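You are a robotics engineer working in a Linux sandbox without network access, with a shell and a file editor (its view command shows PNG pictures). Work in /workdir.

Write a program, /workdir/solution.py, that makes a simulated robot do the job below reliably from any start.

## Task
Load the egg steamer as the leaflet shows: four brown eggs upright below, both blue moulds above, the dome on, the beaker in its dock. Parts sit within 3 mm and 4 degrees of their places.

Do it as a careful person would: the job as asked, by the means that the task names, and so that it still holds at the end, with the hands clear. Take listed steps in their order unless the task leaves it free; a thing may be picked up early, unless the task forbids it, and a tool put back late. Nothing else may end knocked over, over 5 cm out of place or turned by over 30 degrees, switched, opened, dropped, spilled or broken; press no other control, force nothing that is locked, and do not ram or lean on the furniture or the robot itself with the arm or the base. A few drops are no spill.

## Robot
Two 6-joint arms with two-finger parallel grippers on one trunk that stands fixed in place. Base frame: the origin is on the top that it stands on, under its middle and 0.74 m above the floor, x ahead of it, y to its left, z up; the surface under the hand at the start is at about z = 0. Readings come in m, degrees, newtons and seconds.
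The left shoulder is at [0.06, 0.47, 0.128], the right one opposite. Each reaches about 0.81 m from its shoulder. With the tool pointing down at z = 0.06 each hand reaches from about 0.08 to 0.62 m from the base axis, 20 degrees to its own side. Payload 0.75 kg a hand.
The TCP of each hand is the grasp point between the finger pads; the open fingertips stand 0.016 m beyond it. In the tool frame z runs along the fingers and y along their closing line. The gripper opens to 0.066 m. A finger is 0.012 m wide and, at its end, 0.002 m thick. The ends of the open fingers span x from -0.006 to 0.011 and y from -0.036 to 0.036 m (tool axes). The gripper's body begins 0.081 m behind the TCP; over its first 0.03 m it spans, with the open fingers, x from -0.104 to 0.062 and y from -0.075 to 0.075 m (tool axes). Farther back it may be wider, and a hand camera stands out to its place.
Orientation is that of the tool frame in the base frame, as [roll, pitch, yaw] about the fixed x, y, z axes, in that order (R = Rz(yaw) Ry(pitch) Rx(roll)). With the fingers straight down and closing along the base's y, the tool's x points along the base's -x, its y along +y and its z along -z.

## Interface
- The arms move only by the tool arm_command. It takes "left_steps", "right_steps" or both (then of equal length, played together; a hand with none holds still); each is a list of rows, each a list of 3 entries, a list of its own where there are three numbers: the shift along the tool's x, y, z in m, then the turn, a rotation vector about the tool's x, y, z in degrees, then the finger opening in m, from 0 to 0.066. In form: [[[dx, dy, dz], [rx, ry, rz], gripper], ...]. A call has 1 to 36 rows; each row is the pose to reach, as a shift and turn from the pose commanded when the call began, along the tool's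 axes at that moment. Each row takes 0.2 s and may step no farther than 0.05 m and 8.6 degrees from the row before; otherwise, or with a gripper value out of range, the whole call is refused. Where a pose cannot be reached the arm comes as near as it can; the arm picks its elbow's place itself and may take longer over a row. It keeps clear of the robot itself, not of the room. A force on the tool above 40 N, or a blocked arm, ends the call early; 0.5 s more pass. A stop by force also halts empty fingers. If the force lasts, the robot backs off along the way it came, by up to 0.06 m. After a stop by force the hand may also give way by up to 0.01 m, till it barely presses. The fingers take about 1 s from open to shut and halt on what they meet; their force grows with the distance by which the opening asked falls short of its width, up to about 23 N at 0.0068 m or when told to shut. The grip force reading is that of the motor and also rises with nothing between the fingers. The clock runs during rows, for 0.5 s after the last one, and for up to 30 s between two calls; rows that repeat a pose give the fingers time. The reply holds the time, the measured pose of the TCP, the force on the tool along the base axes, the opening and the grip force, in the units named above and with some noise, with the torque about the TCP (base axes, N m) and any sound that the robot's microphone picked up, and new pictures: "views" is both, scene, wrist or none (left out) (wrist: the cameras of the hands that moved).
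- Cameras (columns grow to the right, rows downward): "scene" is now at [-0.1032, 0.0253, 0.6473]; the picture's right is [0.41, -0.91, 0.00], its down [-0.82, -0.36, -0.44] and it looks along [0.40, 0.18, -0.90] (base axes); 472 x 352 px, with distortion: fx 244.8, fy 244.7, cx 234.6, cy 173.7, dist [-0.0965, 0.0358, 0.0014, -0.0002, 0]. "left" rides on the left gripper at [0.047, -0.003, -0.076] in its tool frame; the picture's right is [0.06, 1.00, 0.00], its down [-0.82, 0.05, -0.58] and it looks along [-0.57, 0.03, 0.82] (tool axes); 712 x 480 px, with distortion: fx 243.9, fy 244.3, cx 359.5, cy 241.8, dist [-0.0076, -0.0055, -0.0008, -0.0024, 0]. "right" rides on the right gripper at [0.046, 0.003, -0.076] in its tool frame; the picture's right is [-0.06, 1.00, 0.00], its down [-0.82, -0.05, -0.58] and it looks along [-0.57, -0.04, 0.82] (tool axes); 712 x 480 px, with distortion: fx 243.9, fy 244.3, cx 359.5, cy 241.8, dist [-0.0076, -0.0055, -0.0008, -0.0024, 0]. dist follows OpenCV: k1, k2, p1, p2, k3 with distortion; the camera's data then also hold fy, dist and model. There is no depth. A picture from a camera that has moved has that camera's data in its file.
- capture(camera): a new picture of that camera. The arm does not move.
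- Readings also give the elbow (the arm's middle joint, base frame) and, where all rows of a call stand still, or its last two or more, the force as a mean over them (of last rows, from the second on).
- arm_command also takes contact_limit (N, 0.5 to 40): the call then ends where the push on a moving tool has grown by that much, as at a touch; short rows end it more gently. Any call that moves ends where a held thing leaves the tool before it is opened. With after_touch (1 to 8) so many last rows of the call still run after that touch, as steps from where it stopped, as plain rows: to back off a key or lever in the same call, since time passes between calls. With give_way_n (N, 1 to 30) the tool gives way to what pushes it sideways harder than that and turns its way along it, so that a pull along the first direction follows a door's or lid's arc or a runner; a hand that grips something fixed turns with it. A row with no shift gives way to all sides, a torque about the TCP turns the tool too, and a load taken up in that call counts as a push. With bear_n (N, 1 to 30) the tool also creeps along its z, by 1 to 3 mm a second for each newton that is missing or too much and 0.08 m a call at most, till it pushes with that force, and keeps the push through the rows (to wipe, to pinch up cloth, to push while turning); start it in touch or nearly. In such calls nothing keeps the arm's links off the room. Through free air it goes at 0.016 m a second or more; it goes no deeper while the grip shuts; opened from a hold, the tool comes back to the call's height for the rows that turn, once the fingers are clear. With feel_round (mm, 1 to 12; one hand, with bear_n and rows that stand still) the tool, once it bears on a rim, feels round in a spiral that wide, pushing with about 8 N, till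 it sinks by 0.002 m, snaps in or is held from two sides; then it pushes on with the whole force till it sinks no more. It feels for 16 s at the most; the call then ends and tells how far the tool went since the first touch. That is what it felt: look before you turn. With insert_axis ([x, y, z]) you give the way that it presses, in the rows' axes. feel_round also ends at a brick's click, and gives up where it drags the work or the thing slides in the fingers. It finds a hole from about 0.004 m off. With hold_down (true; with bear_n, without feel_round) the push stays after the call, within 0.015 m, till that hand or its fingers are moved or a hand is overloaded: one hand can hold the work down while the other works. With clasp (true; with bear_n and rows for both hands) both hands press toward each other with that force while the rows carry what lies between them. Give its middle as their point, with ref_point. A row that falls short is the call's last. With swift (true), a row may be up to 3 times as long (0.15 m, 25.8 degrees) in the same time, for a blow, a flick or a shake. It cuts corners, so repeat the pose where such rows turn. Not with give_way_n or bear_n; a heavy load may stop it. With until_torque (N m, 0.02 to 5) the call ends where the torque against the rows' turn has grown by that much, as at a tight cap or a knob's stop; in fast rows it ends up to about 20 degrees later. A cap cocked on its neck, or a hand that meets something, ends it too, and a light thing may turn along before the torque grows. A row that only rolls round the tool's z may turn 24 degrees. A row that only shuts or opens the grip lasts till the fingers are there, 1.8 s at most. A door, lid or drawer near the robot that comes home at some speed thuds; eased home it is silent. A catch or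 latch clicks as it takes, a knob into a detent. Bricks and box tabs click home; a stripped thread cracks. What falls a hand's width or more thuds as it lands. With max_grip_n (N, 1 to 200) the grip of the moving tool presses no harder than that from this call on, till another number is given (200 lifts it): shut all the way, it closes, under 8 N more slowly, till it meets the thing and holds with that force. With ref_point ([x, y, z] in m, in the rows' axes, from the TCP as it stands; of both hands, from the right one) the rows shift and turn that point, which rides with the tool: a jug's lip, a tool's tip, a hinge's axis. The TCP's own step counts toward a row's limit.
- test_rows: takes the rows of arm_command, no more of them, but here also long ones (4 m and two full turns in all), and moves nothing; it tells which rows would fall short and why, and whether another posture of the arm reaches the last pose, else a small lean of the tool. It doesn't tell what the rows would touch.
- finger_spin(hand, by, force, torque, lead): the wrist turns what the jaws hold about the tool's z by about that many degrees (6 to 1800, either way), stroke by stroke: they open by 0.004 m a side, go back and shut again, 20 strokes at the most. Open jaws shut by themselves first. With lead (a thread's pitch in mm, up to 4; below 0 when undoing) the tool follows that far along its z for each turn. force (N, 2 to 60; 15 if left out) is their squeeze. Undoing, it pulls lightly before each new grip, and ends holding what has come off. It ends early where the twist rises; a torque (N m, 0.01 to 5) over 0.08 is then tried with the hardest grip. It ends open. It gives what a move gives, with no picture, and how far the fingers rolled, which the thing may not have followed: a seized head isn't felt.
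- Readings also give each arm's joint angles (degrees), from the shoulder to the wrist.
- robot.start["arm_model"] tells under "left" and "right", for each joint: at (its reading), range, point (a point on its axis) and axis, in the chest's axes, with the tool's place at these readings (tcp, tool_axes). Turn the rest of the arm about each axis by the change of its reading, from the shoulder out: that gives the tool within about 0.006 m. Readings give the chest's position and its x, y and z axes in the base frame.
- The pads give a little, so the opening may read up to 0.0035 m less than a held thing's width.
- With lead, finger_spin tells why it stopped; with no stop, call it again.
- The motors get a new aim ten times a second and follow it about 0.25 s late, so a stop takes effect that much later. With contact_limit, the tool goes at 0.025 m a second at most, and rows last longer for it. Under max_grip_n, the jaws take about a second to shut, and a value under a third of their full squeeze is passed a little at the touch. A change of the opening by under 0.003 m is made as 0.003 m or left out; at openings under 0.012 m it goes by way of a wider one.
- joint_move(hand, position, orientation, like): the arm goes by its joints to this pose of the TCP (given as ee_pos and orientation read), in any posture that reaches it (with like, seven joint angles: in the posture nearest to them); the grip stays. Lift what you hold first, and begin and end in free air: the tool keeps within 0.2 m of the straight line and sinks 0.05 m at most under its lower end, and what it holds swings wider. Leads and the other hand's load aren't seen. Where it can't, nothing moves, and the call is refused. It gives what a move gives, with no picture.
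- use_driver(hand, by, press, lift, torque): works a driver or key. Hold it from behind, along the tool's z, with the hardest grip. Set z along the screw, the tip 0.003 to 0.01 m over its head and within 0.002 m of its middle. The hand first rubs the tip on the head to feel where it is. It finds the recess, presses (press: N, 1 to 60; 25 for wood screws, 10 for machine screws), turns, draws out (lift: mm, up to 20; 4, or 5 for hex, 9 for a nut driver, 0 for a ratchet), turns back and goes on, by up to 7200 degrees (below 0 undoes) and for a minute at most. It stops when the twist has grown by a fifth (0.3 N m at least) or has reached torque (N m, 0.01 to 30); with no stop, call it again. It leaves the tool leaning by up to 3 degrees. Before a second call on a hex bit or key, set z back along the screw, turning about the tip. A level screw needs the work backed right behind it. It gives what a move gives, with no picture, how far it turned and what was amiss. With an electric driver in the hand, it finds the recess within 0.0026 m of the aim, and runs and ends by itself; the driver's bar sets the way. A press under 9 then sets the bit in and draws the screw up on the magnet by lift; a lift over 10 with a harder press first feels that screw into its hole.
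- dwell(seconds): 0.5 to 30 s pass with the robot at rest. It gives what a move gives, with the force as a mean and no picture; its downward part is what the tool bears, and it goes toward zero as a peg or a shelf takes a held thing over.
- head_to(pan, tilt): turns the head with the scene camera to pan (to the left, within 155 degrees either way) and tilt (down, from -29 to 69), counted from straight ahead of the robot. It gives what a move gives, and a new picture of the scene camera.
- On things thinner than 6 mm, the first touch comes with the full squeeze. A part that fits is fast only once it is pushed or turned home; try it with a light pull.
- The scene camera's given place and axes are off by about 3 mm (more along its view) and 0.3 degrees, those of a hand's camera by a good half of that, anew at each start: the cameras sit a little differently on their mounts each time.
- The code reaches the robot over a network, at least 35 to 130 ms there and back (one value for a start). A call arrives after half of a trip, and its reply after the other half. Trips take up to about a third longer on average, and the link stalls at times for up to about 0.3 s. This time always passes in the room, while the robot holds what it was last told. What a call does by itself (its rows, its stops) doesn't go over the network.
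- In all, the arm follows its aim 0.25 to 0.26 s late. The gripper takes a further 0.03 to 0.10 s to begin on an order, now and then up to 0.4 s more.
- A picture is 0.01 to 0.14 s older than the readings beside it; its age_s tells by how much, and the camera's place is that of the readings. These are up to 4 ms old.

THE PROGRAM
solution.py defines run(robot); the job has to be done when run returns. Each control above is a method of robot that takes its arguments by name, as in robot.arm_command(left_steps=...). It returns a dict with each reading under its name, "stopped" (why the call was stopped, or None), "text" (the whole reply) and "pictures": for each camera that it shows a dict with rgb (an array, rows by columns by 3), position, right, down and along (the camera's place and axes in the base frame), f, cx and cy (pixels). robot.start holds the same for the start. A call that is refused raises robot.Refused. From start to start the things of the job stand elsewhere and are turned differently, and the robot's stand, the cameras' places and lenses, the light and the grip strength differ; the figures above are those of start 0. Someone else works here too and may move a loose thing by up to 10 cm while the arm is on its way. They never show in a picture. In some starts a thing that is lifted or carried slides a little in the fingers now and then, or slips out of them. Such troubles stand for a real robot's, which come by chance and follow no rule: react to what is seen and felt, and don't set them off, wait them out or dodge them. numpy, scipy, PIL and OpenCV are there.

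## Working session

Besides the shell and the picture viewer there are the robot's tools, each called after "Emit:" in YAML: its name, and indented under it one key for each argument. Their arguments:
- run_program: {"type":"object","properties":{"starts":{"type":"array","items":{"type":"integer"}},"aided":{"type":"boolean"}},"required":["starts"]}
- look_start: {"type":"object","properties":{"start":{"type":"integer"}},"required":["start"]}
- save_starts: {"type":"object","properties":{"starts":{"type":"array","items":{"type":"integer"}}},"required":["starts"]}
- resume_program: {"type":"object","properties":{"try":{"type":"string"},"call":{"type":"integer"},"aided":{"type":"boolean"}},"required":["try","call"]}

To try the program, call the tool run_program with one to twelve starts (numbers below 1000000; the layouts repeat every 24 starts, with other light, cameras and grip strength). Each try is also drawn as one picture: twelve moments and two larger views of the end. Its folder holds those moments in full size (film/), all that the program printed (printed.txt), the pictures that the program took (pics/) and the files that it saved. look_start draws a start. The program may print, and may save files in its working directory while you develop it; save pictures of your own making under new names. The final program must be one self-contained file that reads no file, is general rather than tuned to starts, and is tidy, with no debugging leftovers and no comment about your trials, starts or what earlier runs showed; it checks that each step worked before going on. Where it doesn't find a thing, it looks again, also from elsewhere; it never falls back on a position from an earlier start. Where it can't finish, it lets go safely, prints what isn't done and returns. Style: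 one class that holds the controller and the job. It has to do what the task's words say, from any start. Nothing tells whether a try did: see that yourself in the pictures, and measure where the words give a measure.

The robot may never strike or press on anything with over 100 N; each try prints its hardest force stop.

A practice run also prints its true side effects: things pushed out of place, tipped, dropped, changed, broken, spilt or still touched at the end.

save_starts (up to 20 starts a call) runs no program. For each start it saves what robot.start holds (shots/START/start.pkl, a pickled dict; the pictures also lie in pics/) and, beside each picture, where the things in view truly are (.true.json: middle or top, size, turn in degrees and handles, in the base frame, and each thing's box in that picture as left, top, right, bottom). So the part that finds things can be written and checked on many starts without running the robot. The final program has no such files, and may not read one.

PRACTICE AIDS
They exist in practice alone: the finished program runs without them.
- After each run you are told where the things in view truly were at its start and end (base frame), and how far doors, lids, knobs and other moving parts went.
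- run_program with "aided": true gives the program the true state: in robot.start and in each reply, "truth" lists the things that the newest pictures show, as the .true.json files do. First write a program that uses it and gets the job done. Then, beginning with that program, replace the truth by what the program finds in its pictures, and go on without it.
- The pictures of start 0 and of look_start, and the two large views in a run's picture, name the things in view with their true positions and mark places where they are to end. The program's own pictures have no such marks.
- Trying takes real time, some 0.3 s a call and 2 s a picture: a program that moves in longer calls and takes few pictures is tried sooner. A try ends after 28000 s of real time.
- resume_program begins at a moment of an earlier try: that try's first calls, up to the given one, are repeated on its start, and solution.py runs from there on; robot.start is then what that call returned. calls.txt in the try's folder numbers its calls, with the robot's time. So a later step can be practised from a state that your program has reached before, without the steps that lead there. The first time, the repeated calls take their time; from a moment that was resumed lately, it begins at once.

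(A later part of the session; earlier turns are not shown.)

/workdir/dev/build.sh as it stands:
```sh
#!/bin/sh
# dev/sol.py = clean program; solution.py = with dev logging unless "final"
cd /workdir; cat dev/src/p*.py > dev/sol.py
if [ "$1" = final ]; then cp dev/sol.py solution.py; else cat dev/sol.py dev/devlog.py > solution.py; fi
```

```bash
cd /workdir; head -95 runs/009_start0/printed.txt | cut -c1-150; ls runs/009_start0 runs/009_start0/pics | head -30
```

```text
[1 t1]   move r [ 395.6 -471.3  270. ] miss [0.2 0.  6.1] [-0.1 -1.   0. ] F [-5.4, 0.5, -3.9]
[2 t3]   move r [ 250.  -469.9  270. ] miss [-0.4  1.4  1.3] [ 0.1 -1.2  0.3] F [3.5, 0.6, 2.0]
[3 t4]   move l [385.2 438.8 270. ] miss [ 1.2 -0.2  2.5] [-0.1 -0.6  0. ] F [-1.4, 0.6, -2.5]
[4 t6]   move l [250.  470.1 270. ] miss [ 0.1 -0.2  1.1] [-0.1 -1.  -0.3] F [3.2, -0.9, 2.0]
[5 t6] search leaflet True [530.9 264.    0. ] -1 [0.48, 0.11, 0.1]
[5 t6] search base True [373.4 268.    0. ] -93 [0.58, 0.46, 0.3]
[5 t6] search holder True [269.8  46.1  -0. ] 0 [0.62, 0.06, 0.06]
[5 t6] search rack True [512.1 582.3  -0. ] 15 [0.53, 0.18, 0.1]
[5 t6] search dome True [270.6 609.6  -0. ] 86 [0.63, 0.32, 0.18]
[5 t6] search tier True [417.9  48.5   0. ] 94 [0.52, 0.51, 0.29]
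[5 t6] search pan True [269.9 436.1  -0. ] 90 [0.78, 0.46, 0.22]
[5 t6] search egg True [158.  -88.5  -0. ] 0 [0.92, 0.92, 0.92]
[5 t6] search egg True [100.6  21.6  -0. ] 0 [0.92, 0.92, 0.51]
[5 t6] search egg True [111.5  99.6  -0. ] 0 [0.92, 0.51, 0.08]
[5 t6] search egg True [306.   11.8   0. ] 0 [0.51, 0.08, 0.0]
[5 t6] search mould True [243.3 165.6  -0. ] 0 [0.79, 0.77]
[5 t6] search mould True [170.8 287.8  -0. ] 0 [0.77]
[5 t6] search beaker True [133.7 206.1  -0. ] 0 [0.34, 0.34, 0.03]
[6 t17]   move l [373.4 218.  130. ] miss [ 1.3 -2.1  4.9] [ 0.1 -1.  -0.2] F [0.4, 0.7, 2.1]
[7 t17]    see l base True n412 m0.80 s2 [ 6.4 -6.6 -3.8  0.1 -1.3  0.9]
[7 t17]    see l tier True n60 m0.91 s1 [ 0.7 -2.8 -0.8 -0.2 -0.   0.2]
[8 t21]   move l [319.5 268.7 130. ] miss [ 0.9 -0.5  2.2] [ 0.1 -0.6 -0. ] F [4.0, -3.9, 0.1]
[9 t21]    see l base True n434 m0.79 s1 [ 1.4 -0.7  0.9  0.  -0.   0.2]
[10 t26]   move l [367.6 318.8 130. ] miss [ 1.4 -0.3  2.5] [ 0.1 -0.6  0. ] F [5.1, -2.3, 1.7]
[11 t26]    see l base True n446 m0.70 s1 [ 0.3 -0.7 -0.  -0.1 -0.2 -0.1]
[11 t26] TAKE left pan [269.9 436.1   0. ] joints [  7.4 -11.9 146.1  -0.   45.8   7.2] lean 0
[12 t30]   move l [269.7 497.2  55. ] miss [0.3 0.8 0.3] [-0.1 -0.3  0.1] F [-0.4, 0.4, 2.5]
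[13 t30]    see l rack True n33 m0.97 s2 [-6.2  3.8 -1.2  0.   0.   0.3]
[13 t30]    see l pan True n118 m0.75 s1 [ 1.3  4.8 -0.   0.   0.1 -0. ]
[14 t31]   move l [265.6 498.5  60. ] miss [-0.3 -0.4 -0.3] [-0.2 -0.1 -0.2] F [3.8, -0.1, -2.1]
[15 t31]    see l rack True n35 m0.94 s1 [-1.2 -0.2  0.6 -0.  -0.1 -0. ]
[15 t31]    see l pan True n125 m0.68 s3 [-0.1  0.   0.6  0.2  0.2 -0.1]
[16 t32]   move l [265.3 498.4  25. ] miss [ 0.4 -0.4  0.4] [-0.1 -0.5 -0.2] F [0.0, -0.2, 3.0]
[17 t34]   fingers (0, 200) gap 0.0024 23.1
[18 t36]   move l [265.2 497.9  54.7] miss [ 0.7 -1.1  1.7] [ 0.1 -0.2  0.2] F [1.4, 0.4, -4.5]
[19 t36]    see l base None n14 m0.70 s2 [-0.1 -2.1 -0.8 -0.1  0.2  0.1]
[19 t36]    see l pan* True n102 m0.80 s6 [-0.6  0.2 -2.3 -0.1  2.1 -0. ]
[19 t36] PUT left pan
[20 t39]   move l [370.3 228.5 108.8] miss [1.1 1.5 2.7] [ 0.2 -0.3  0.1] F [-3.9, 2.4, -0.5]
[21 t39]    see l base True n174 m0.72 s1 [ 0.7  0.8  1.1  0.  -0.2 -0.1]
[21 t39]    see l tier True n70 m0.80 s4 [-0.5 -0.5 -1.   0.1  0.2 -0. ]
[21 t39]    see l pan* True n103 m0.75 s1 [ 0.   0.  -0.4 -0.1  0.2 -0.1]
[22 t41]   move l [370.4 328.1  99.1] miss [-1.7  1.   1.9] [ 0.2 -0.  -0.2] F [4.6, -2.7, -1.1]
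[23 t41]    see l base True n53 m0.62 s3 [-0.4  0.1  0.4  0.2 -0.3  0.2]
[23 t41]    see l tier True n27 m0.89 s8 [-0.6  0.8 -1.7 -0.  -0.1  0.2]
[23 t41]    see l pan* True n103 m0.83 s1 [-0.2 -0.5 -0.2  0.2 -0.1 -0. ]
[24 t42]   move l [369.3 328.6  82.1] miss [ 1.2 -0.   2.1] [-0.  -0.2  0.1] F [0.7, -0.2, 0.9]
[25 t43]   move l [369.3 328.6  82.1] miss [1.  0.1 1. ] [ 0.1 -0.1  0.1] F [0.8, -0.9, 2.0]
[26 t44]   move l [369.3 328.6  82.1] miss [0.9 0.1 0.8] [ 0.1 -0.1  0.1] F [0.4, 0.3, 1.1]
[27 t45]   move l [369.3 328.6  82.1] miss [-0.2  0.2 -1. ] [-0.1 -0.1  0.2] F [2.7, -1.6, 0.3]
[28 t47]   move l [369.3 328.6  70.6] miss [ 0.8 -0.7  0.4] [-0.1 -0.2  0.1] F [0.7, 0.6, 3.1]
[29 t47]    see l base True n76 m0.58 s6 n76 m0.58 s4 [ 0.4 -0.1  0.1  0.4 -0.3 -0.1]
[29 t47]    see l pan* True n100 m0.79 s0 [-0.  -0.1  0.   0.  -0.1 -0. ]
before release [-0.7 -1.4 14.  -0.1  0.   0.2]
[30 t48]   fingers (0.0125,) gap 0.0124 0.2
[31 t50]   move l [370.3 328.  110.9] miss [ 0.5 -0.1  1. ] [0.  0.2 0.2] F [1.1, -1.3, -3.2]
[32 t51]   move l [370.9 278.9 111.9] miss [1.6 0.  3.1] [ 0.  -0.2  0.1] F [-3.7, 3.0, -1.1]
[33 t51]    see l base True n290 m0.79 s0 [ 0.1 -0.2 -0.1 -0.1 -0.1 -0. ]
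[33 t51]    see l pan True n214 m0.74 s1 [ 1.2 -0.   0.9  0.1 -0.1  0.2]
after release [ 0.9 -1.1 -0.8 -0.1 -0.2  0. ]
[33 t51] TAKE left rack [506.7 582.3  -0. ] joints [ 14.1  26.4  87.7  -0.   65.9 -31.3] lean 0
[34 t55]   move l [506.7 582.3  78. ] miss [-0.1 -3.3  3.2] [-0.7 -0.2 -0. ] F [0.2, -0.3, 2.1]
[35 t55]    see l rack True n142 m0.94 s6 [-2.2  1.5  1.4 -0.  -0.  -0.1]
[36 t56]   move l [504.  582.7  83. ] miss [ 0.9 -2.9  0.7] [-0.4 -0.2 -0. ] F [7.4, 1.4, -1.1]
[37 t56]    see l rack True n142 m0.92 s2 [ 0.2 -0.2  0.6 -0.  -0.  -0. ]
[38 t58]   move l [504.2 582.7  48. ] miss [ 1.5 -1.6  1.8] [-0.2 -0.6 -0.1] F [0.2, 0.2, 2.3]
[39 t59]   move l [504.2 582.7  48. ] miss [-1.  -1.7 -0.4] [-0.4  0.4 -0.1] F [-5.4, -1.0, -0.6]
[40 t60]   move l [504.2 582.7  48. ] miss [-0.1 -0.5 -0.4] [-0.2  0.1  0. ] F [2.8, 0.4, -1.3]
[41 t61]   fingers (0, 200) gap 0.0149 22.6
[42 t63]   move l [503.8 582.7  77.8] miss [ 0.4  0.3 -0.3] [-0.  -0.1 -0. ] F [0.2, 0.4, -3.7]
[43 t63]    see l rack* True n104 m0.62 s0 [-0.2 -0.1  0.5 -0.1  0.1 -0.1]
[43 t63] PUT left rack
[44 t69]   move l [266.8 217.2 138.3] miss [ 0.7  1.4 -3. ] [ 0.9 -0.7  0. ] F [-2.9, 4.0, -1.5]
[45 t69]    see l base True n153 m0.67 s2 [ 0.5 -0.5 -0.8 -0.2  0.2 -0.1]
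[45 t69]    see l rack* True n105 m0.67 s1 [-0.1 -0.1  0.1  0.3  0.   0. ]
[45 t69]    see l tier True n98 m0.82 s1 [ 0.2  0.1  0.4 -0.1  0.3 -0.1]
[46 t70]   move l [366.9 267.1 128.2] miss [ 0.2  0.8 -0.6] [ 0.1 -0.2 -0.1] F [-4.3, 1.7, -0.6]
[47 t70]    see l base True n30 m0.88 s2 [ 0.3  0.3 -0.1  0.1 -0.1 -0.2]
[47 t70]    see l rack* True n106 m0.53 s0 n106 m0.53 s0 [-0.  -0.1 -0.3  0.1  0.  -0.1]
[47 t70]    see l tier True n53 m0.80 s2 [-0.2  0.1 -1.   0.1 -0.1  0. ]
[48 t72]   move l [367.1 267.1 111.5] miss [ 0.8  0.5 -0.3] [ 0.1 -0.2 -0.1] F [0.2, -0.8, 1.3]
[49 t73]   move l [367.1 267.1 111.5] miss [ 0.8  0.8 -0.5] [ 0.2 -0.1  0.5] F [1.6, -0.3, 0.7]
[50 t74]   move l [367.1 267.1 111.5] miss [-0.5  0.5 -0.5] [0.1 0.2 0.2] F [5.3, -3.4, -0.1]
[51 t75]   move l [367.1 267.1 111.5] miss [ 0.3 -0.1 -0. ] [-0.  -0.  -0.3] F [2.3, -1.1, -2.6]
[52 t76]   move l [367.1 267.1  97. ] miss [-1.6 -0.2  8. ] [ 0.  -0.1 -0.5] F [-8.1, 5.6, 21.0]
[53 t76]    see l base True n90 m0.68 s1 [ 0.3 -0.2  0.1 -0.1 -0.1 -0. ]
[53 t76]    see l rack* False n106 m0.39 s19 n106 m0.40 s1 [ 0.1  3.1  0.9  4.6 -1.1  0.4]
[53 t76]    see l tier True n65 m0.80 s4 [-0.3  0.2 -1.1  0.1 -0.   0.2]
Traceback (most recent call last):
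  File "solution.py", line 1364, in run
    job.run()
    ~~~~~~~^^
  File "solution.py", line 1271, in run
    self.work_on(task)
    ~~~~~~~~~~~~^^^^^^
runs/009_start0:
calls.txt
film
film.png
log.pkl
pics
printed.txt
solution.py

runs/009_start0/pics:
000_left.json
000_left.png
000_right.json
000_right.png
000_scene.json
000_scene.png
006_scene.json
006_scene.png
009_left.json
009_left.png
011_left.json
011_left.png
014_left.json
014_left.png
016_left.json
016_left.png
018_left.json
018_left.png
023_left.json
023_left.png
```

```bash
cd /workdir; ls; wc -l dev/src/*; cat dev/build.sh
```

```text
dev
pics
runs
shots
solution.py
start0
tools
v
  177 dev/src/p1_geometry.py
  242 dev/src/p2_shapes.py
  257 dev/src/p3_vision.py
  430 dev/src/p4_job.py
  170 dev/src/p5_job.py
 1276 total
#!/bin/sh
# dev/sol.py = clean program; solution.py = with dev logging unless "final"
cd /workdir; cat dev/src/p*.py > dev/sol.py
if [ "$1" = final ]; then cp dev/sol.py solution.py; else cat dev/sol.py dev/devlog.py > solution.py; fi
```

```bash
cd /workdir; cat dev/src/p1_geometry.py dev/src/p2_shapes.py
```

```text
"""Load the egg steamer in the leaflet's order: pan, rack, eggs, tier, moulds, dome, beaker.

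Things are found by their colours and measured by fitting their outlines to the pictures. One Kalman
filter takes all these fits and keeps the places of the things together with the errors of the arms'
readings and of the cameras' mounts. Grasps and paths are chosen for reach and clearance. Every
part is looked at before it is taken, while it is held and after it is put in.

Lengths are in metres and angles in radians, except in the tables of shapes (millimetres).
A pose is a 4 x 4 matrix; a twist is a shift followed by a rotation vector.
"""
import itertools
from types import SimpleNamespace as Record

import cv2
import numpy as np
from scipy.spatial.transform import Rotation

MM = 0.001
DEG = np.pi / 180
X, Y, Z = range(3)


# ---------------------------------------------------------------------------- geometry

def about(axis, angle):
    """Rotation matrices about a coordinate axis."""
    angle = np.asarray(angle, float)
    i, j = (axis + 1) % 3, (axis + 2) % 3
    rotation = np.zeros(angle.shape + (3, 3))
    rotation[..., axis, axis] = 1
    rotation[..., i, i] = rotation[..., j, j] = np.cos(angle)
    rotation[..., j, i] = np.sin(angle)
    rotation[..., i, j] = -np.sin(angle)
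    return rotation


def frame(position=(0, 0, 0), rotation=np.eye(3)):
    position = np.asarray(position, float)
    pose = np.zeros(np.broadcast_shapes(position.shape[:-1], rotation.shape[:-2]) + (4, 4))
    pose[..., :3, :3] = rotation
    pose[..., :3, 3] = position
    pose[..., 3, 3] = 1
    return pose


def spin(angle):
    return frame(rotation=about(Z, angle))


def raised(pose, height):
    return frame((0, 0, height)) @ pose


def inverse(pose):
    back = np.swapaxes(pose[..., :3, :3], -1, -2)
    return frame(-(back @ pose[..., :3, 3:])[..., 0], back)


def moved(pose, points):
    """Points (n x 3) taken through one pose or through each of many."""
    return points @ np.swapaxes(pose[..., :3, :3], -1, -2) + pose[..., None, :3, 3]


def pose_of(twist):
    twist = np.asarray(twist, float)
    return frame(twist[..., :3], Rotation.from_rotvec(twist[..., 3:]).as_matrix())


def twist_of(pose):
    return np.concatenate([pose[..., :3, 3], Rotation.from_matrix(pose[..., :3, :3]).as_rotvec()], -1)


def heading(pose):
    return np.arctan2(pose[..., Y, X], pose[..., X, X])


def lean(pose):
    return np.arccos(np.clip(pose[..., Z, Z], -1, 1))


def wrapped(angle, period=2 * np.pi):
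    return (angle + period / 2) % period - period / 2


def length(vectors):
    return np.linalg.norm(vectors, axis=-1)


def unit(vectors):
    return vectors / (length(vectors)[..., None] + 1e-12)


def grid(*axes):
    return np.stack(np.meshgrid(*axes, indexing="ij"), -1).reshape(-1, len(axes)).astype(float)


def adjoint(pose):
    """Takes twists from a pose's own frame to the frame that the pose is given in."""
    rotation = pose[:3, :3]
    return np.block([[rotation, np.cross(pose[:3, 3], rotation.T).T], [np.zeros((3, 3)), rotation]])


def seen_from(pose, covariance):
    """The covariance of a twist, taken into the frame of this pose."""
    change = adjoint(inverse(pose))
    return change @ covariance @ change.T


def spread(shift, turn, rise=None, tilt=None):
    """Covariance of a twist from standard deviations in millimetres and degrees."""
    rise = shift if rise is None else rise
    tilt = turn if tilt is None else tilt
    return np.diag(np.r_[shift * MM, shift * MM, rise * MM, tilt * DEG, tilt * DEG, turn * DEG] ** 2)


# ---------------------------------------------------------------------------- arm kinematics

JOINTS = [0, 1, 3, 4, 5, 6]
LINK_MASSES = (0.8, 1.1, 1.1)


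def links_of(model, chest):
    """Link sizes and joint ranges from the robot's own description of an arm."""
    points = np.array(model["point"])[JOINTS] + chest
    waist = np.arctan2(-model["axis"][1][X], model["axis"][1][Y])
    upper = (about(Z, waist) @ about(Y, model["at"][1] * DEG)).T @ (points[2] - points[1])
    return Record(shoulder=points[1], upper=upper * [1, 0, 1], fore=length(points[4] - points[2]),
                  hand=length(np.array(model["tcp"]) + chest - points[4]),
                  limits=np.array(model["range"])[JOINTS] * DEG)


def chain(links, joints):
    """The tool's pose, the elbow, the wrist and the joints' axes at these joint angles."""
    rotations = [np.eye(3)]
    axes = (Z, Y, Y, Z, Y, Z)
    for index, axis in enumerate(axes):
        rotations.append(rotations[-1] @ about(axis, joints[..., index]))
    elbow = links.shoulder + rotations[2] @ links.upper
    wrist = elbow + links.fore * rotations[3][..., Z]
    return Record(tool=frame(wrist + links.hand * rotations[6][..., Z], rotations[6]), elbow=elbow, wrist=wrist,
                  axes=[rotation[..., axis] for rotation, axis in zip(rotations[1:], axes)])


def joints_for(links, tool):
    """Joint angles, elbow up, that give these tool poses."""
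    wrist = tool[..., :3, 3] - links.hand * tool[..., :3, Z] - links.shoulder
    upper, span = length(links.upper), length(wrist)
    bend = np.arccos(np.clip((span ** 2 - upper ** 2 - links.fore ** 2) / (2 * upper * links.fore), -1, 1))
    slope = (np.arctan2(length(wrist[..., :2]), wrist[..., Z])
             - np.arctan2(links.fore * np.sin(bend), upper + links.fore * np.cos(bend)))
    crook = np.arctan2(links.upper[X], links.upper[Z])
    waist = np.arctan2(wrist[..., Y], wrist[..., X])
    rest = np.swapaxes(about(Z, waist) @ about(Y, slope + bend), -1, -2) @ tool[..., :3, :3]
    return np.stack([waist, slope - crook, bend + crook, np.arctan2(rest[..., Y, Z], rest[..., X, Z]), lean(rest),
                     np.arctan2(rest[..., Z, Y], -rest[..., Z, X])], -1)


def pointing(yaw, pitch=0.0):
    """A hand pointing down; yaw turns its front from the base's x, pitch swings its fingers to the front."""
    return frame(rotation=about(Z, yaw) @ about(Y, np.pi - np.asarray(pitch)))


def weight_torques(links, joints, load=0.0):
    """Torque (N m) that the arm's weight and a load (kg) at the TCP put on each joint."""
    arm = chain(links, joints)
    tcp = arm.tool[..., :3, 3]
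    weights = [(1, LINK_MASSES[0], links.shoulder + 0.66 * (arm.elbow - links.shoulder)),
               (2, LINK_MASSES[1], (arm.elbow + arm.wrist) / 2),
               (5, LINK_MASSES[2], arm.wrist + 0.4 * (tcp - arm.wrist)), (5, load, tcp)]
    pivots = [links.shoulder, links.shoulder, arm.elbow, arm.wrist, arm.wrist, arm.wrist]
    torques = []
    for index, (axis, pivot) in enumerate(zip(arm.axes, pivots)):
        moment = sum(9.81 * mass * (centre - pivot) for last, mass, centre in weights if last >= index)
        torques.append(axis[..., Y] * moment[..., X] - axis[..., X] * moment[..., Y])
    return np.stack(torques, -1)


# ---------------------------------------------------------------------------- shapes

# How the colour changes when an edge is crossed from the inside to the outside.
DARK, LIGHT, WARM, BLUE, ANY = (1, 1, 1), (-1, -1, -1), (-1, 0, 1), (1, 0, -1), (0, 0, 0)
# Which part of a rim makes an edge: the range of the cosine between its outward way and the camera.
ALL_ROUND, FAR_SIDE, NEAR_SIDE = (-1, 1), (-1, -0.03), (0.12, 1)
SOLID = 1000

# Colours against the table's, as logarithms of red/green, blue/green and green: mean and deviation.
COLOURS = {
    "table": ((0.0, 0.0, -0.1), (0.03, 0.035, 0.2)),
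    "cream": ((0.13, -0.2, -0.1), (0.04, 0.07, 0.3)),
    "paper": ((0.115, -0.1, 0.0), (0.03, 0.03, 0.25)),
    "steel": ((0.13, -0.08, -0.7), (0.035, 0.035, 0.6)),
    "grey": ((0.02, -0.025, -0.82), (0.03, 0.03, 0.24)),
    "teal": ((-0.045, -0.015, -0.62), (0.03, 0.03, 0.18)),
    "black": ((0.06, -0.03, -1.6), (0.1, 0.1, 0.35)),
    "shell": ((0.47, -0.54, -0.38), (0.08, 0.08, 0.3)),
    "wood": ((0.31, -0.44, -0.19), (0.05, 0.06, 0.25)),
    "yolk": ((0.15, -0.57, 0.15), (0.09, 0.18, 0.16)),
    "amber": ((0.45, -1.05, -0.6), (0.18, 0.42, 0.5)),
}


def outline(half_x, half_y, corner, z, at=(0, 0), step=5.0):
    """Points round a level rounded rectangle, and the outward way at each."""
    points, outward = [], []
    corners = np.array([(1, 1), (-1, 1), (-1, -1), (1, -1), (1, 1)]) * (half_x - corner, half_y - corner)
    for side, (first, second) in enumerate(zip(corners, corners[1:])):
        count = max(6, round(corner * np.pi / 2 / step))
        straight = round(length(second - first) / step)
        angles = (side + np.r_[(np.arange(count) + 0.5) / count, np.ones(straight)]) * np.pi / 2
        share = np.r_[np.zeros(count), (np.arange(straight) + 0.5) / max(straight, 1)]
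        outward.append(np.c_[np.cos(angles), np.sin(angles), 0 * angles])
        points.append(np.c_[first + share[:, None] * (second - first) + at, 0 * angles + z] + corner * outward[-1])
    return np.vstack(points) * MM, np.vstack(outward)


def disc(radius):
    return radius, radius, radius


def rim(size, z, tint, facing=ALL_ROUND, at=(0, 0)):
    """Rows of point, outward way, tint and facing range for an edge that lies level in the part."""
    points, outward = outline(*size, z, at)
    return np.c_[points, outward, np.tile(tint + facing, (len(points), 1))]


def body(levels, tint):
    """A convex body through these (size, z) levels, of which the silhouette is seen."""
    return np.vstack([outline(*size, z, step=1.5)[0] for size, z in levels]), tint


def solid(size, bottom, top, wall=SOLID, at=(0, 0)):
    """An upright rounded block, or a tube if it has a wall."""
    return np.array([*at, *size, bottom, top, wall]) * MM


def patch(colour, points, weight=1.0):
    """Points that show a colour or, with a weight below zero, don't."""
    return colour, np.array(points, float) * MM, weight


def ring(size, z, at=(0, 0)):
    return outline(*size, z, at, step=20)[0] / MM


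def edges(rims=(), bodies=()):
    return Record(rims=np.vstack([np.zeros((0, 11)), *rims]), bodies=bodies)


def shape(near, far=None, solids=(), glass=(), patches=(), period=0.0, mass=0.05):
    """Near and far are the edges that show from close by and from afar.

    Solids hide what lies behind them and glass doesn't. A period of 0 marks a round thing.
    """
    blocks = np.array([*solids, *glass])
    return Record(near=near, far=far or near, solids=blocks[:len(solids)], blocks=blocks,
                  patches=patches, period=period * DEG, mass=mass, height=blocks[:, 6].max(),
                  radius=(length(blocks[:, :2]) + length(blocks[:, 2:4] - blocks[:, 4:5]) + blocks[:, 4]).max(),
                  skin=np.vstack([outline(*block[2:5] / MM, z / MM, block[:2] / MM, step=15)[0]
                                  for block in blocks for z in block[5:7]]))


BASE_OUTSIDE, RECESS, WELL = (79, 73, 33), (73, 67, 27), (64.6, 58.6, 18.6)
TRAY, TIER_INSIDE = (71, 65, 25.2), (68.2, 62.2, 22.5)
PAN, PAN_INSIDE, DOME = (62.5, 56.5, 17), (59.9, 53.8, 14.3), (67, 61, 21)
DOCK = (103.6, 0)
RACK_HOLES = list(itertools.product((-34, 34), (-30, 30)))
HOLDER_HOLES = list(itertools.product((-34, 34), (-34, 34)))
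TIER_RINGS = [(-36, 0), (36, 0)]
EGG_LEVELS = [(disc(21.5 * np.sin(angle)), 28 - 28 * np.cos(angle)) for angle in np.linspace(0.05, np.pi - 0.05, 40)]
BEAKER_LEVELS = [(disc(14.5), 0), (disc(18), 60)]
DOME_KNOB = [(disc(14), 51), (disc(14), 63), (disc(11), 67)]
HOLDER = (61, 61, 14)
LEAFLET_SLOPE = 0.506


def leaflet_points(across, heights):
    return np.array([(LEAFLET_SLOPE * z, y, z) for y, z in grid(across, heights)])


SHAPES = {
    "base": shape(
        edges([rim(BASE_OUTSIDE, 61, ANY, FAR_SIDE), rim(BASE_OUTSIDE, 61, LIGHT, NEAR_SIDE), rim(RECESS, 61, DARK),
               rim(RECESS, 51, LIGHT, FAR_SIDE), rim(WELL, 51, DARK, FAR_SIDE), rim(WELL, 29.3, LIGHT, (-1, -0.15)),
               rim(disc(45.2), 29.3, ANY), rim(disc(20.9), 28.5, ANY, at=DOCK), rim(disc(17), 28.5, DARK, at=DOCK)]),
        edges([rim(BASE_OUTSIDE, 61, LIGHT, NEAR_SIDE), rim(disc(45.2), 29.3, BLUE), rim(disc(15), 28.5, DARK, at=DOCK),
               rim(disc(20.9), 0, WARM, NEAR_SIDE, DOCK)], [body([(BASE_OUTSIDE, 0), (BASE_OUTSIDE, 61)], ANY)]),
        solids=[solid(BASE_OUTSIDE, 51, 61, 6), solid(BASE_OUTSIDE, 29, 51, 14.4), solid(BASE_OUTSIDE, 0, 29),
                solid(disc(21), 0, 28.5, 4, DOCK)],
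        patches=[patch("cream", ring((76, 70, 30), 61)), patch("cream", ring((62, 56, 18), 51)),
                 patch("paper", ring(disc(25), 29.3), 0.4), patch("cream", ring(disc(15), 22, DOCK), 1.5),
                 patch("cream", ring((150, 100, 50), 15, (10, 0)), -0.5)],
        period=360),
    "pan": shape(
        edges([rim(PAN, 19, ANY), rim(PAN_INSIDE, 19, ANY, FAR_SIDE), rim(PAN_INSIDE, 4, ANY, (-1, -0.2))]),
        edges([], [body([(PAN, 0), (PAN, 19)], ANY)]),
        solids=[solid(PAN, 3, 19, 2.7), solid(PAN, 0, 3)],
        patches=[patch("steel", ring((52, 46, 10), 12)), patch("steel", ring(disc(25), 12), 0.5),
                 patch("steel", ring((76, 70, 25), 10), -1)],
        period=180, mass=0.1),
    "rack": shape(
        edges([rim(TRAY, 3, DARK, (-1, 0)), rim(TRAY, 0, DARK, (0, 1))]
              + [rim(disc(18.8), z, LIGHT, side, at) for at in RACK_HOLES for z, side in ((3, (0, 1)), (0, (-1, 0)))]),
        solids=[solid(TRAY, -0.3, 0), solid(disc(6), 3, 36), solid(disc(8), 36, 50)],
        glass=[solid(TRAY, 0, 3)],
        patches=[patch("grey", ring((64, 58, 20), 3)), patch("grey", ring((30, 3, 3), 3), 0.4),
                 patch("grey", np.vstack([ring(disc(7), 2, at)[::4] for at in RACK_HOLES]), -1),
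                 patch("grey", ring((82, 76, 32), 0), -0.5)],
        period=180),
    "tier": shape(
        edges([rim(TRAY, 66, DARK, FAR_SIDE), rim(TIER_INSIDE, 66, DARK, (-1, -0.15)), rim(TIER_INSIDE, 59, LIGHT, (-1, -0.3))]
              + [rim(disc(20), 63.8, DARK, (-1, -0.15), at) for at in TIER_RINGS]
              + [rim(disc(22.2), 63.8, LIGHT, (0.15, 1), at) for at in TIER_RINGS]
              + [rim(disc(22.2), 59, DARK, (0.4, 1), at) for at in TIER_RINGS]
              + [rim((25, 1.75, 1.75), 59, DARK, (-1, -0.1), (0, y)) for y in (-48, -40, -32, 32, 40, 48)]),
        edges([rim(disc(20), 61, ANY, at=at) for at in TIER_RINGS], [body([(TRAY, 0), (TRAY, 66)], DARK)]),
        solids=[solid(TRAY, 56, 59), solid(TRAY, 59, 66, 2.8), solid(disc(6.5), 59, 89)],
        glass=[solid(TRAY, 0, 56, 3)],
        patches=[patch("grey", ring((62, 56, 18), 62)), patch("grey", ring((34, 26, 10), 60)),
                 patch("grey", ring((84, 78, 34), 62), -0.7)],
        period=180, mass=0.12),
    "dome": shape(
        edges([rim((63.7, 57.4, 17.6), 0, ANY, (-1, -0.2))], [body([(DOME, 0), (DOME, 42)], ANY), body(DOME_KNOB, DARK)]),
        edges([], [body([(DOME, 0), (DOME, 42)], ANY), body(DOME_KNOB, DARK)]),
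        solids=[solid(disc(7), 45, 51), solid(disc(14), 51, 67)],
        glass=[solid(DOME, 0, 45)],
        patches=[patch("teal", ring((56, 50, 15), 25)), patch("black", ring(disc(6), 60), 0.7),
                 patch("teal", ring((88, 82, 32), 25), -0.5)],
        period=180, mass=0.09),
    "egg": shape(
        edges([], [body(EGG_LEVELS, WARM)]),
        solids=[solid(disc(15), 0, 8), solid(disc(21.5), 8, 46), solid(disc(16), 46, 56)],
        patches=[patch("shell", np.vstack([ring(disc(13), 28)[::2], ring(disc(5), 38)[::6], ring(disc(5), 18)[::6]])),
                 patch("shell", ring(disc(32), 28), -0.6)],
        mass=0.06),
    "mould": shape(
        edges([rim(disc(21.8), 30, WARM, (0, 1)), rim(disc(21.3), 27.5, WARM, FAR_SIDE)],
              [body([(disc(18), 0), (disc(24), 30)], BLUE)]),
        edges([rim(disc(21), 29, WARM), rim(disc(18), 0, DARK, (0.25, 1))]),
        solids=[solid(disc(17), 0, 12), solid(disc(24), 24, 27), solid(disc(24), 27, 30, 2)],
        glass=[solid(disc(22), 10, 24)],
        patches=[patch("yolk", ring(disc(13), 28)), patch("yolk", ring(disc(30), 28), -0.6)],
        mass=0.04),
    "beaker": shape(
        edges([rim(disc(14.8), 60, DARK), rim(disc(18), 60, LIGHT, (0.2, 1))], [body(BEAKER_LEVELS, WARM)]),
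        edges([rim(disc(13), 60, DARK)], [body(BEAKER_LEVELS, WARM)]),
        solids=[solid(disc(16), 0, 30, 3), solid(disc(18), 30, 60, 3)],
        patches=[patch("amber", np.vstack([ring(disc(9), z)[::3] for z in (15, 35, 55)])),
                 patch("amber", ring(disc(36), 35), -0.5)],
        mass=0.02),
    "holder": shape(
        edges([rim(HOLDER, 19, WARM, FAR_SIDE), rim(HOLDER, 0, WARM, NEAR_SIDE)]
              + [rim(disc(19), 19, DARK, FAR_SIDE, at) for at in HOLDER_HOLES]),
        solids=[solid(HOLDER, 0, 19)],
        patches=[patch("wood", ring((56, 56, 14), 19)), patch("wood", ring((72, 72, 20), 12), -1),
                 patch("wood", np.vstack([grid([0], range(-50, 51, 10), [19]), grid(range(-50, 51, 10), [0], [19])]))],
        period=90),
    "leaflet": shape(
        edges([], [(leaflet_points((-210, 210), (0, 265)) * MM, ANY)]),
        glass=[solid((150, 210, 1), 0, z + 24, at=(150 + LEAFLET_SLOPE * z, 0)) for z in range(0, 265, 24)],
        patches=[patch("paper", leaflet_points(range(-200, 201, 40), range(10, 260, 40))),
                 patch("paper", leaflet_points((-228, 228), range(10, 260, 20)), -0.5),
                 patch("paper", grid([-15], range(-200, 201, 20), [0]), -0.5)],
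        period=360),
}
MAST = np.array([solid(disc(53), 0, 40), solid(disc(42), 40, 85), solid(disc(32), 85, 200, at=(-10, 0)),
                 solid(disc(34), 200, 400, at=(-35, 0)), solid(disc(38), 400, 600, at=(-80, 0)),
                 solid(disc(90), 580, 800, at=(-130, 0))])
TURRET = np.array([solid(disc(104), 0, 25), solid(disc(68), 25, 165), solid((70, 50, 10), 0, 65, at=(-140, 0))])


def block_distances(blocks, points):
    """Signed level distance of points (... x blocks x 3) from the outline of each block."""
    beyond = abs(points[..., :2] - blocks[:, :2]) - blocks[:, 2:4] + blocks[:, 4:5]
    return length(np.maximum(beyond, 0)) + np.minimum(beyond.max(-1), 0) - blocks[:, 4]


def distance_from(blocks, points):
    """Signed distance of points from the nearest of the blocks."""
    points = points[..., None, :]
    level = block_distances(blocks, points)
    level = np.maximum(level, -level - blocks[:, 7])
    upright = np.maximum(blocks[:, 5] - points[..., Z], points[..., Z] - blocks[:, 6])
    outside = np.hypot(np.maximum(level, 0), np.maximum(upright, 0))
    return (outside + np.minimum(np.maximum(level, upright), 0)).min(-1)


def hidden_by(blocks, points, eye, margin):
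    """Whether the blocks, grown by the margin, stand between each of the points and the eye."""
    points = points[:, None]
    sight = eye - points
    climb = np.where(abs(sight[..., Z]) < 1e-6, 1e-6, sight[..., Z])
    ends = np.stack([blocks[:, 5] - points[..., Z], blocks[:, 6] - points[..., Z]]) / climb
    first, last = np.maximum(ends.min(0), 1.5 * MM / length(sight)), np.minimum(ends.max(0), 1)
    nearest = ((blocks[:, :2] - points[..., :2]) * sight[..., :2]).sum(-1) / (length(sight[..., :2]) ** 2 + 1e-12)
    shares = np.stack([first, (first + last) / 2, last, np.clip(nearest, first, last)])
    level = block_distances(blocks, points + shares[..., None] * sight)
    return ((first < last) & (level.min(0) < margin) & (level.max(0) > -blocks[:, 7] - margin)).any(-1)


def hand_bodies(gap):
    """Corner points, in the tool's frame, of the two fingers and of the other bodies of a hand."""
    sections = [(16, -6, 6, 2), (-30, -21, 18, 23), (-46, -29, 28, 26), (-70, -29, 24, 32)]
    finger = np.vstack([grid((back, front), (0, thick), [z]) for z, back, front, thick in sections]) * MM
    finger[:, Y] += gap / 2
    boxes = [grid((-30, 30), (-75, 75), (-111, -81)), grid((20, 62), (-22, 22), (-115, -72)),
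             grid((-104, -20), (-32, 32), (-150, -85)), grid((-36, 36), (-36, 36), (-235, -111))]
    return [finger, finger * [1, -1, 1]] + [box * MM for box in boxes]


def hand_points(gap):
    """Points on the hand's surface, and how much room each should have beyond that of the fingers."""
    left, right, *boxes = hand_bodies(gap)
    shares = np.linspace(0, 1, 6, endpoint=False)[:, None, None]
    fingers = np.vstack([(finger[:-4] + shares * (finger[4:] - finger[:-4])).reshape(-1, 3) for finger in (left, right)])
    rest = np.vstack([grid(*(np.linspace(low, high, 2 + int((high - low) / 0.036)) for low, high in zip(box[0], box[-1])))
                      for box in boxes])
    return np.vstack([fingers, rest]), np.r_[np.zeros(len(fingers)), np.full(len(rest), 6 * MM)]
```

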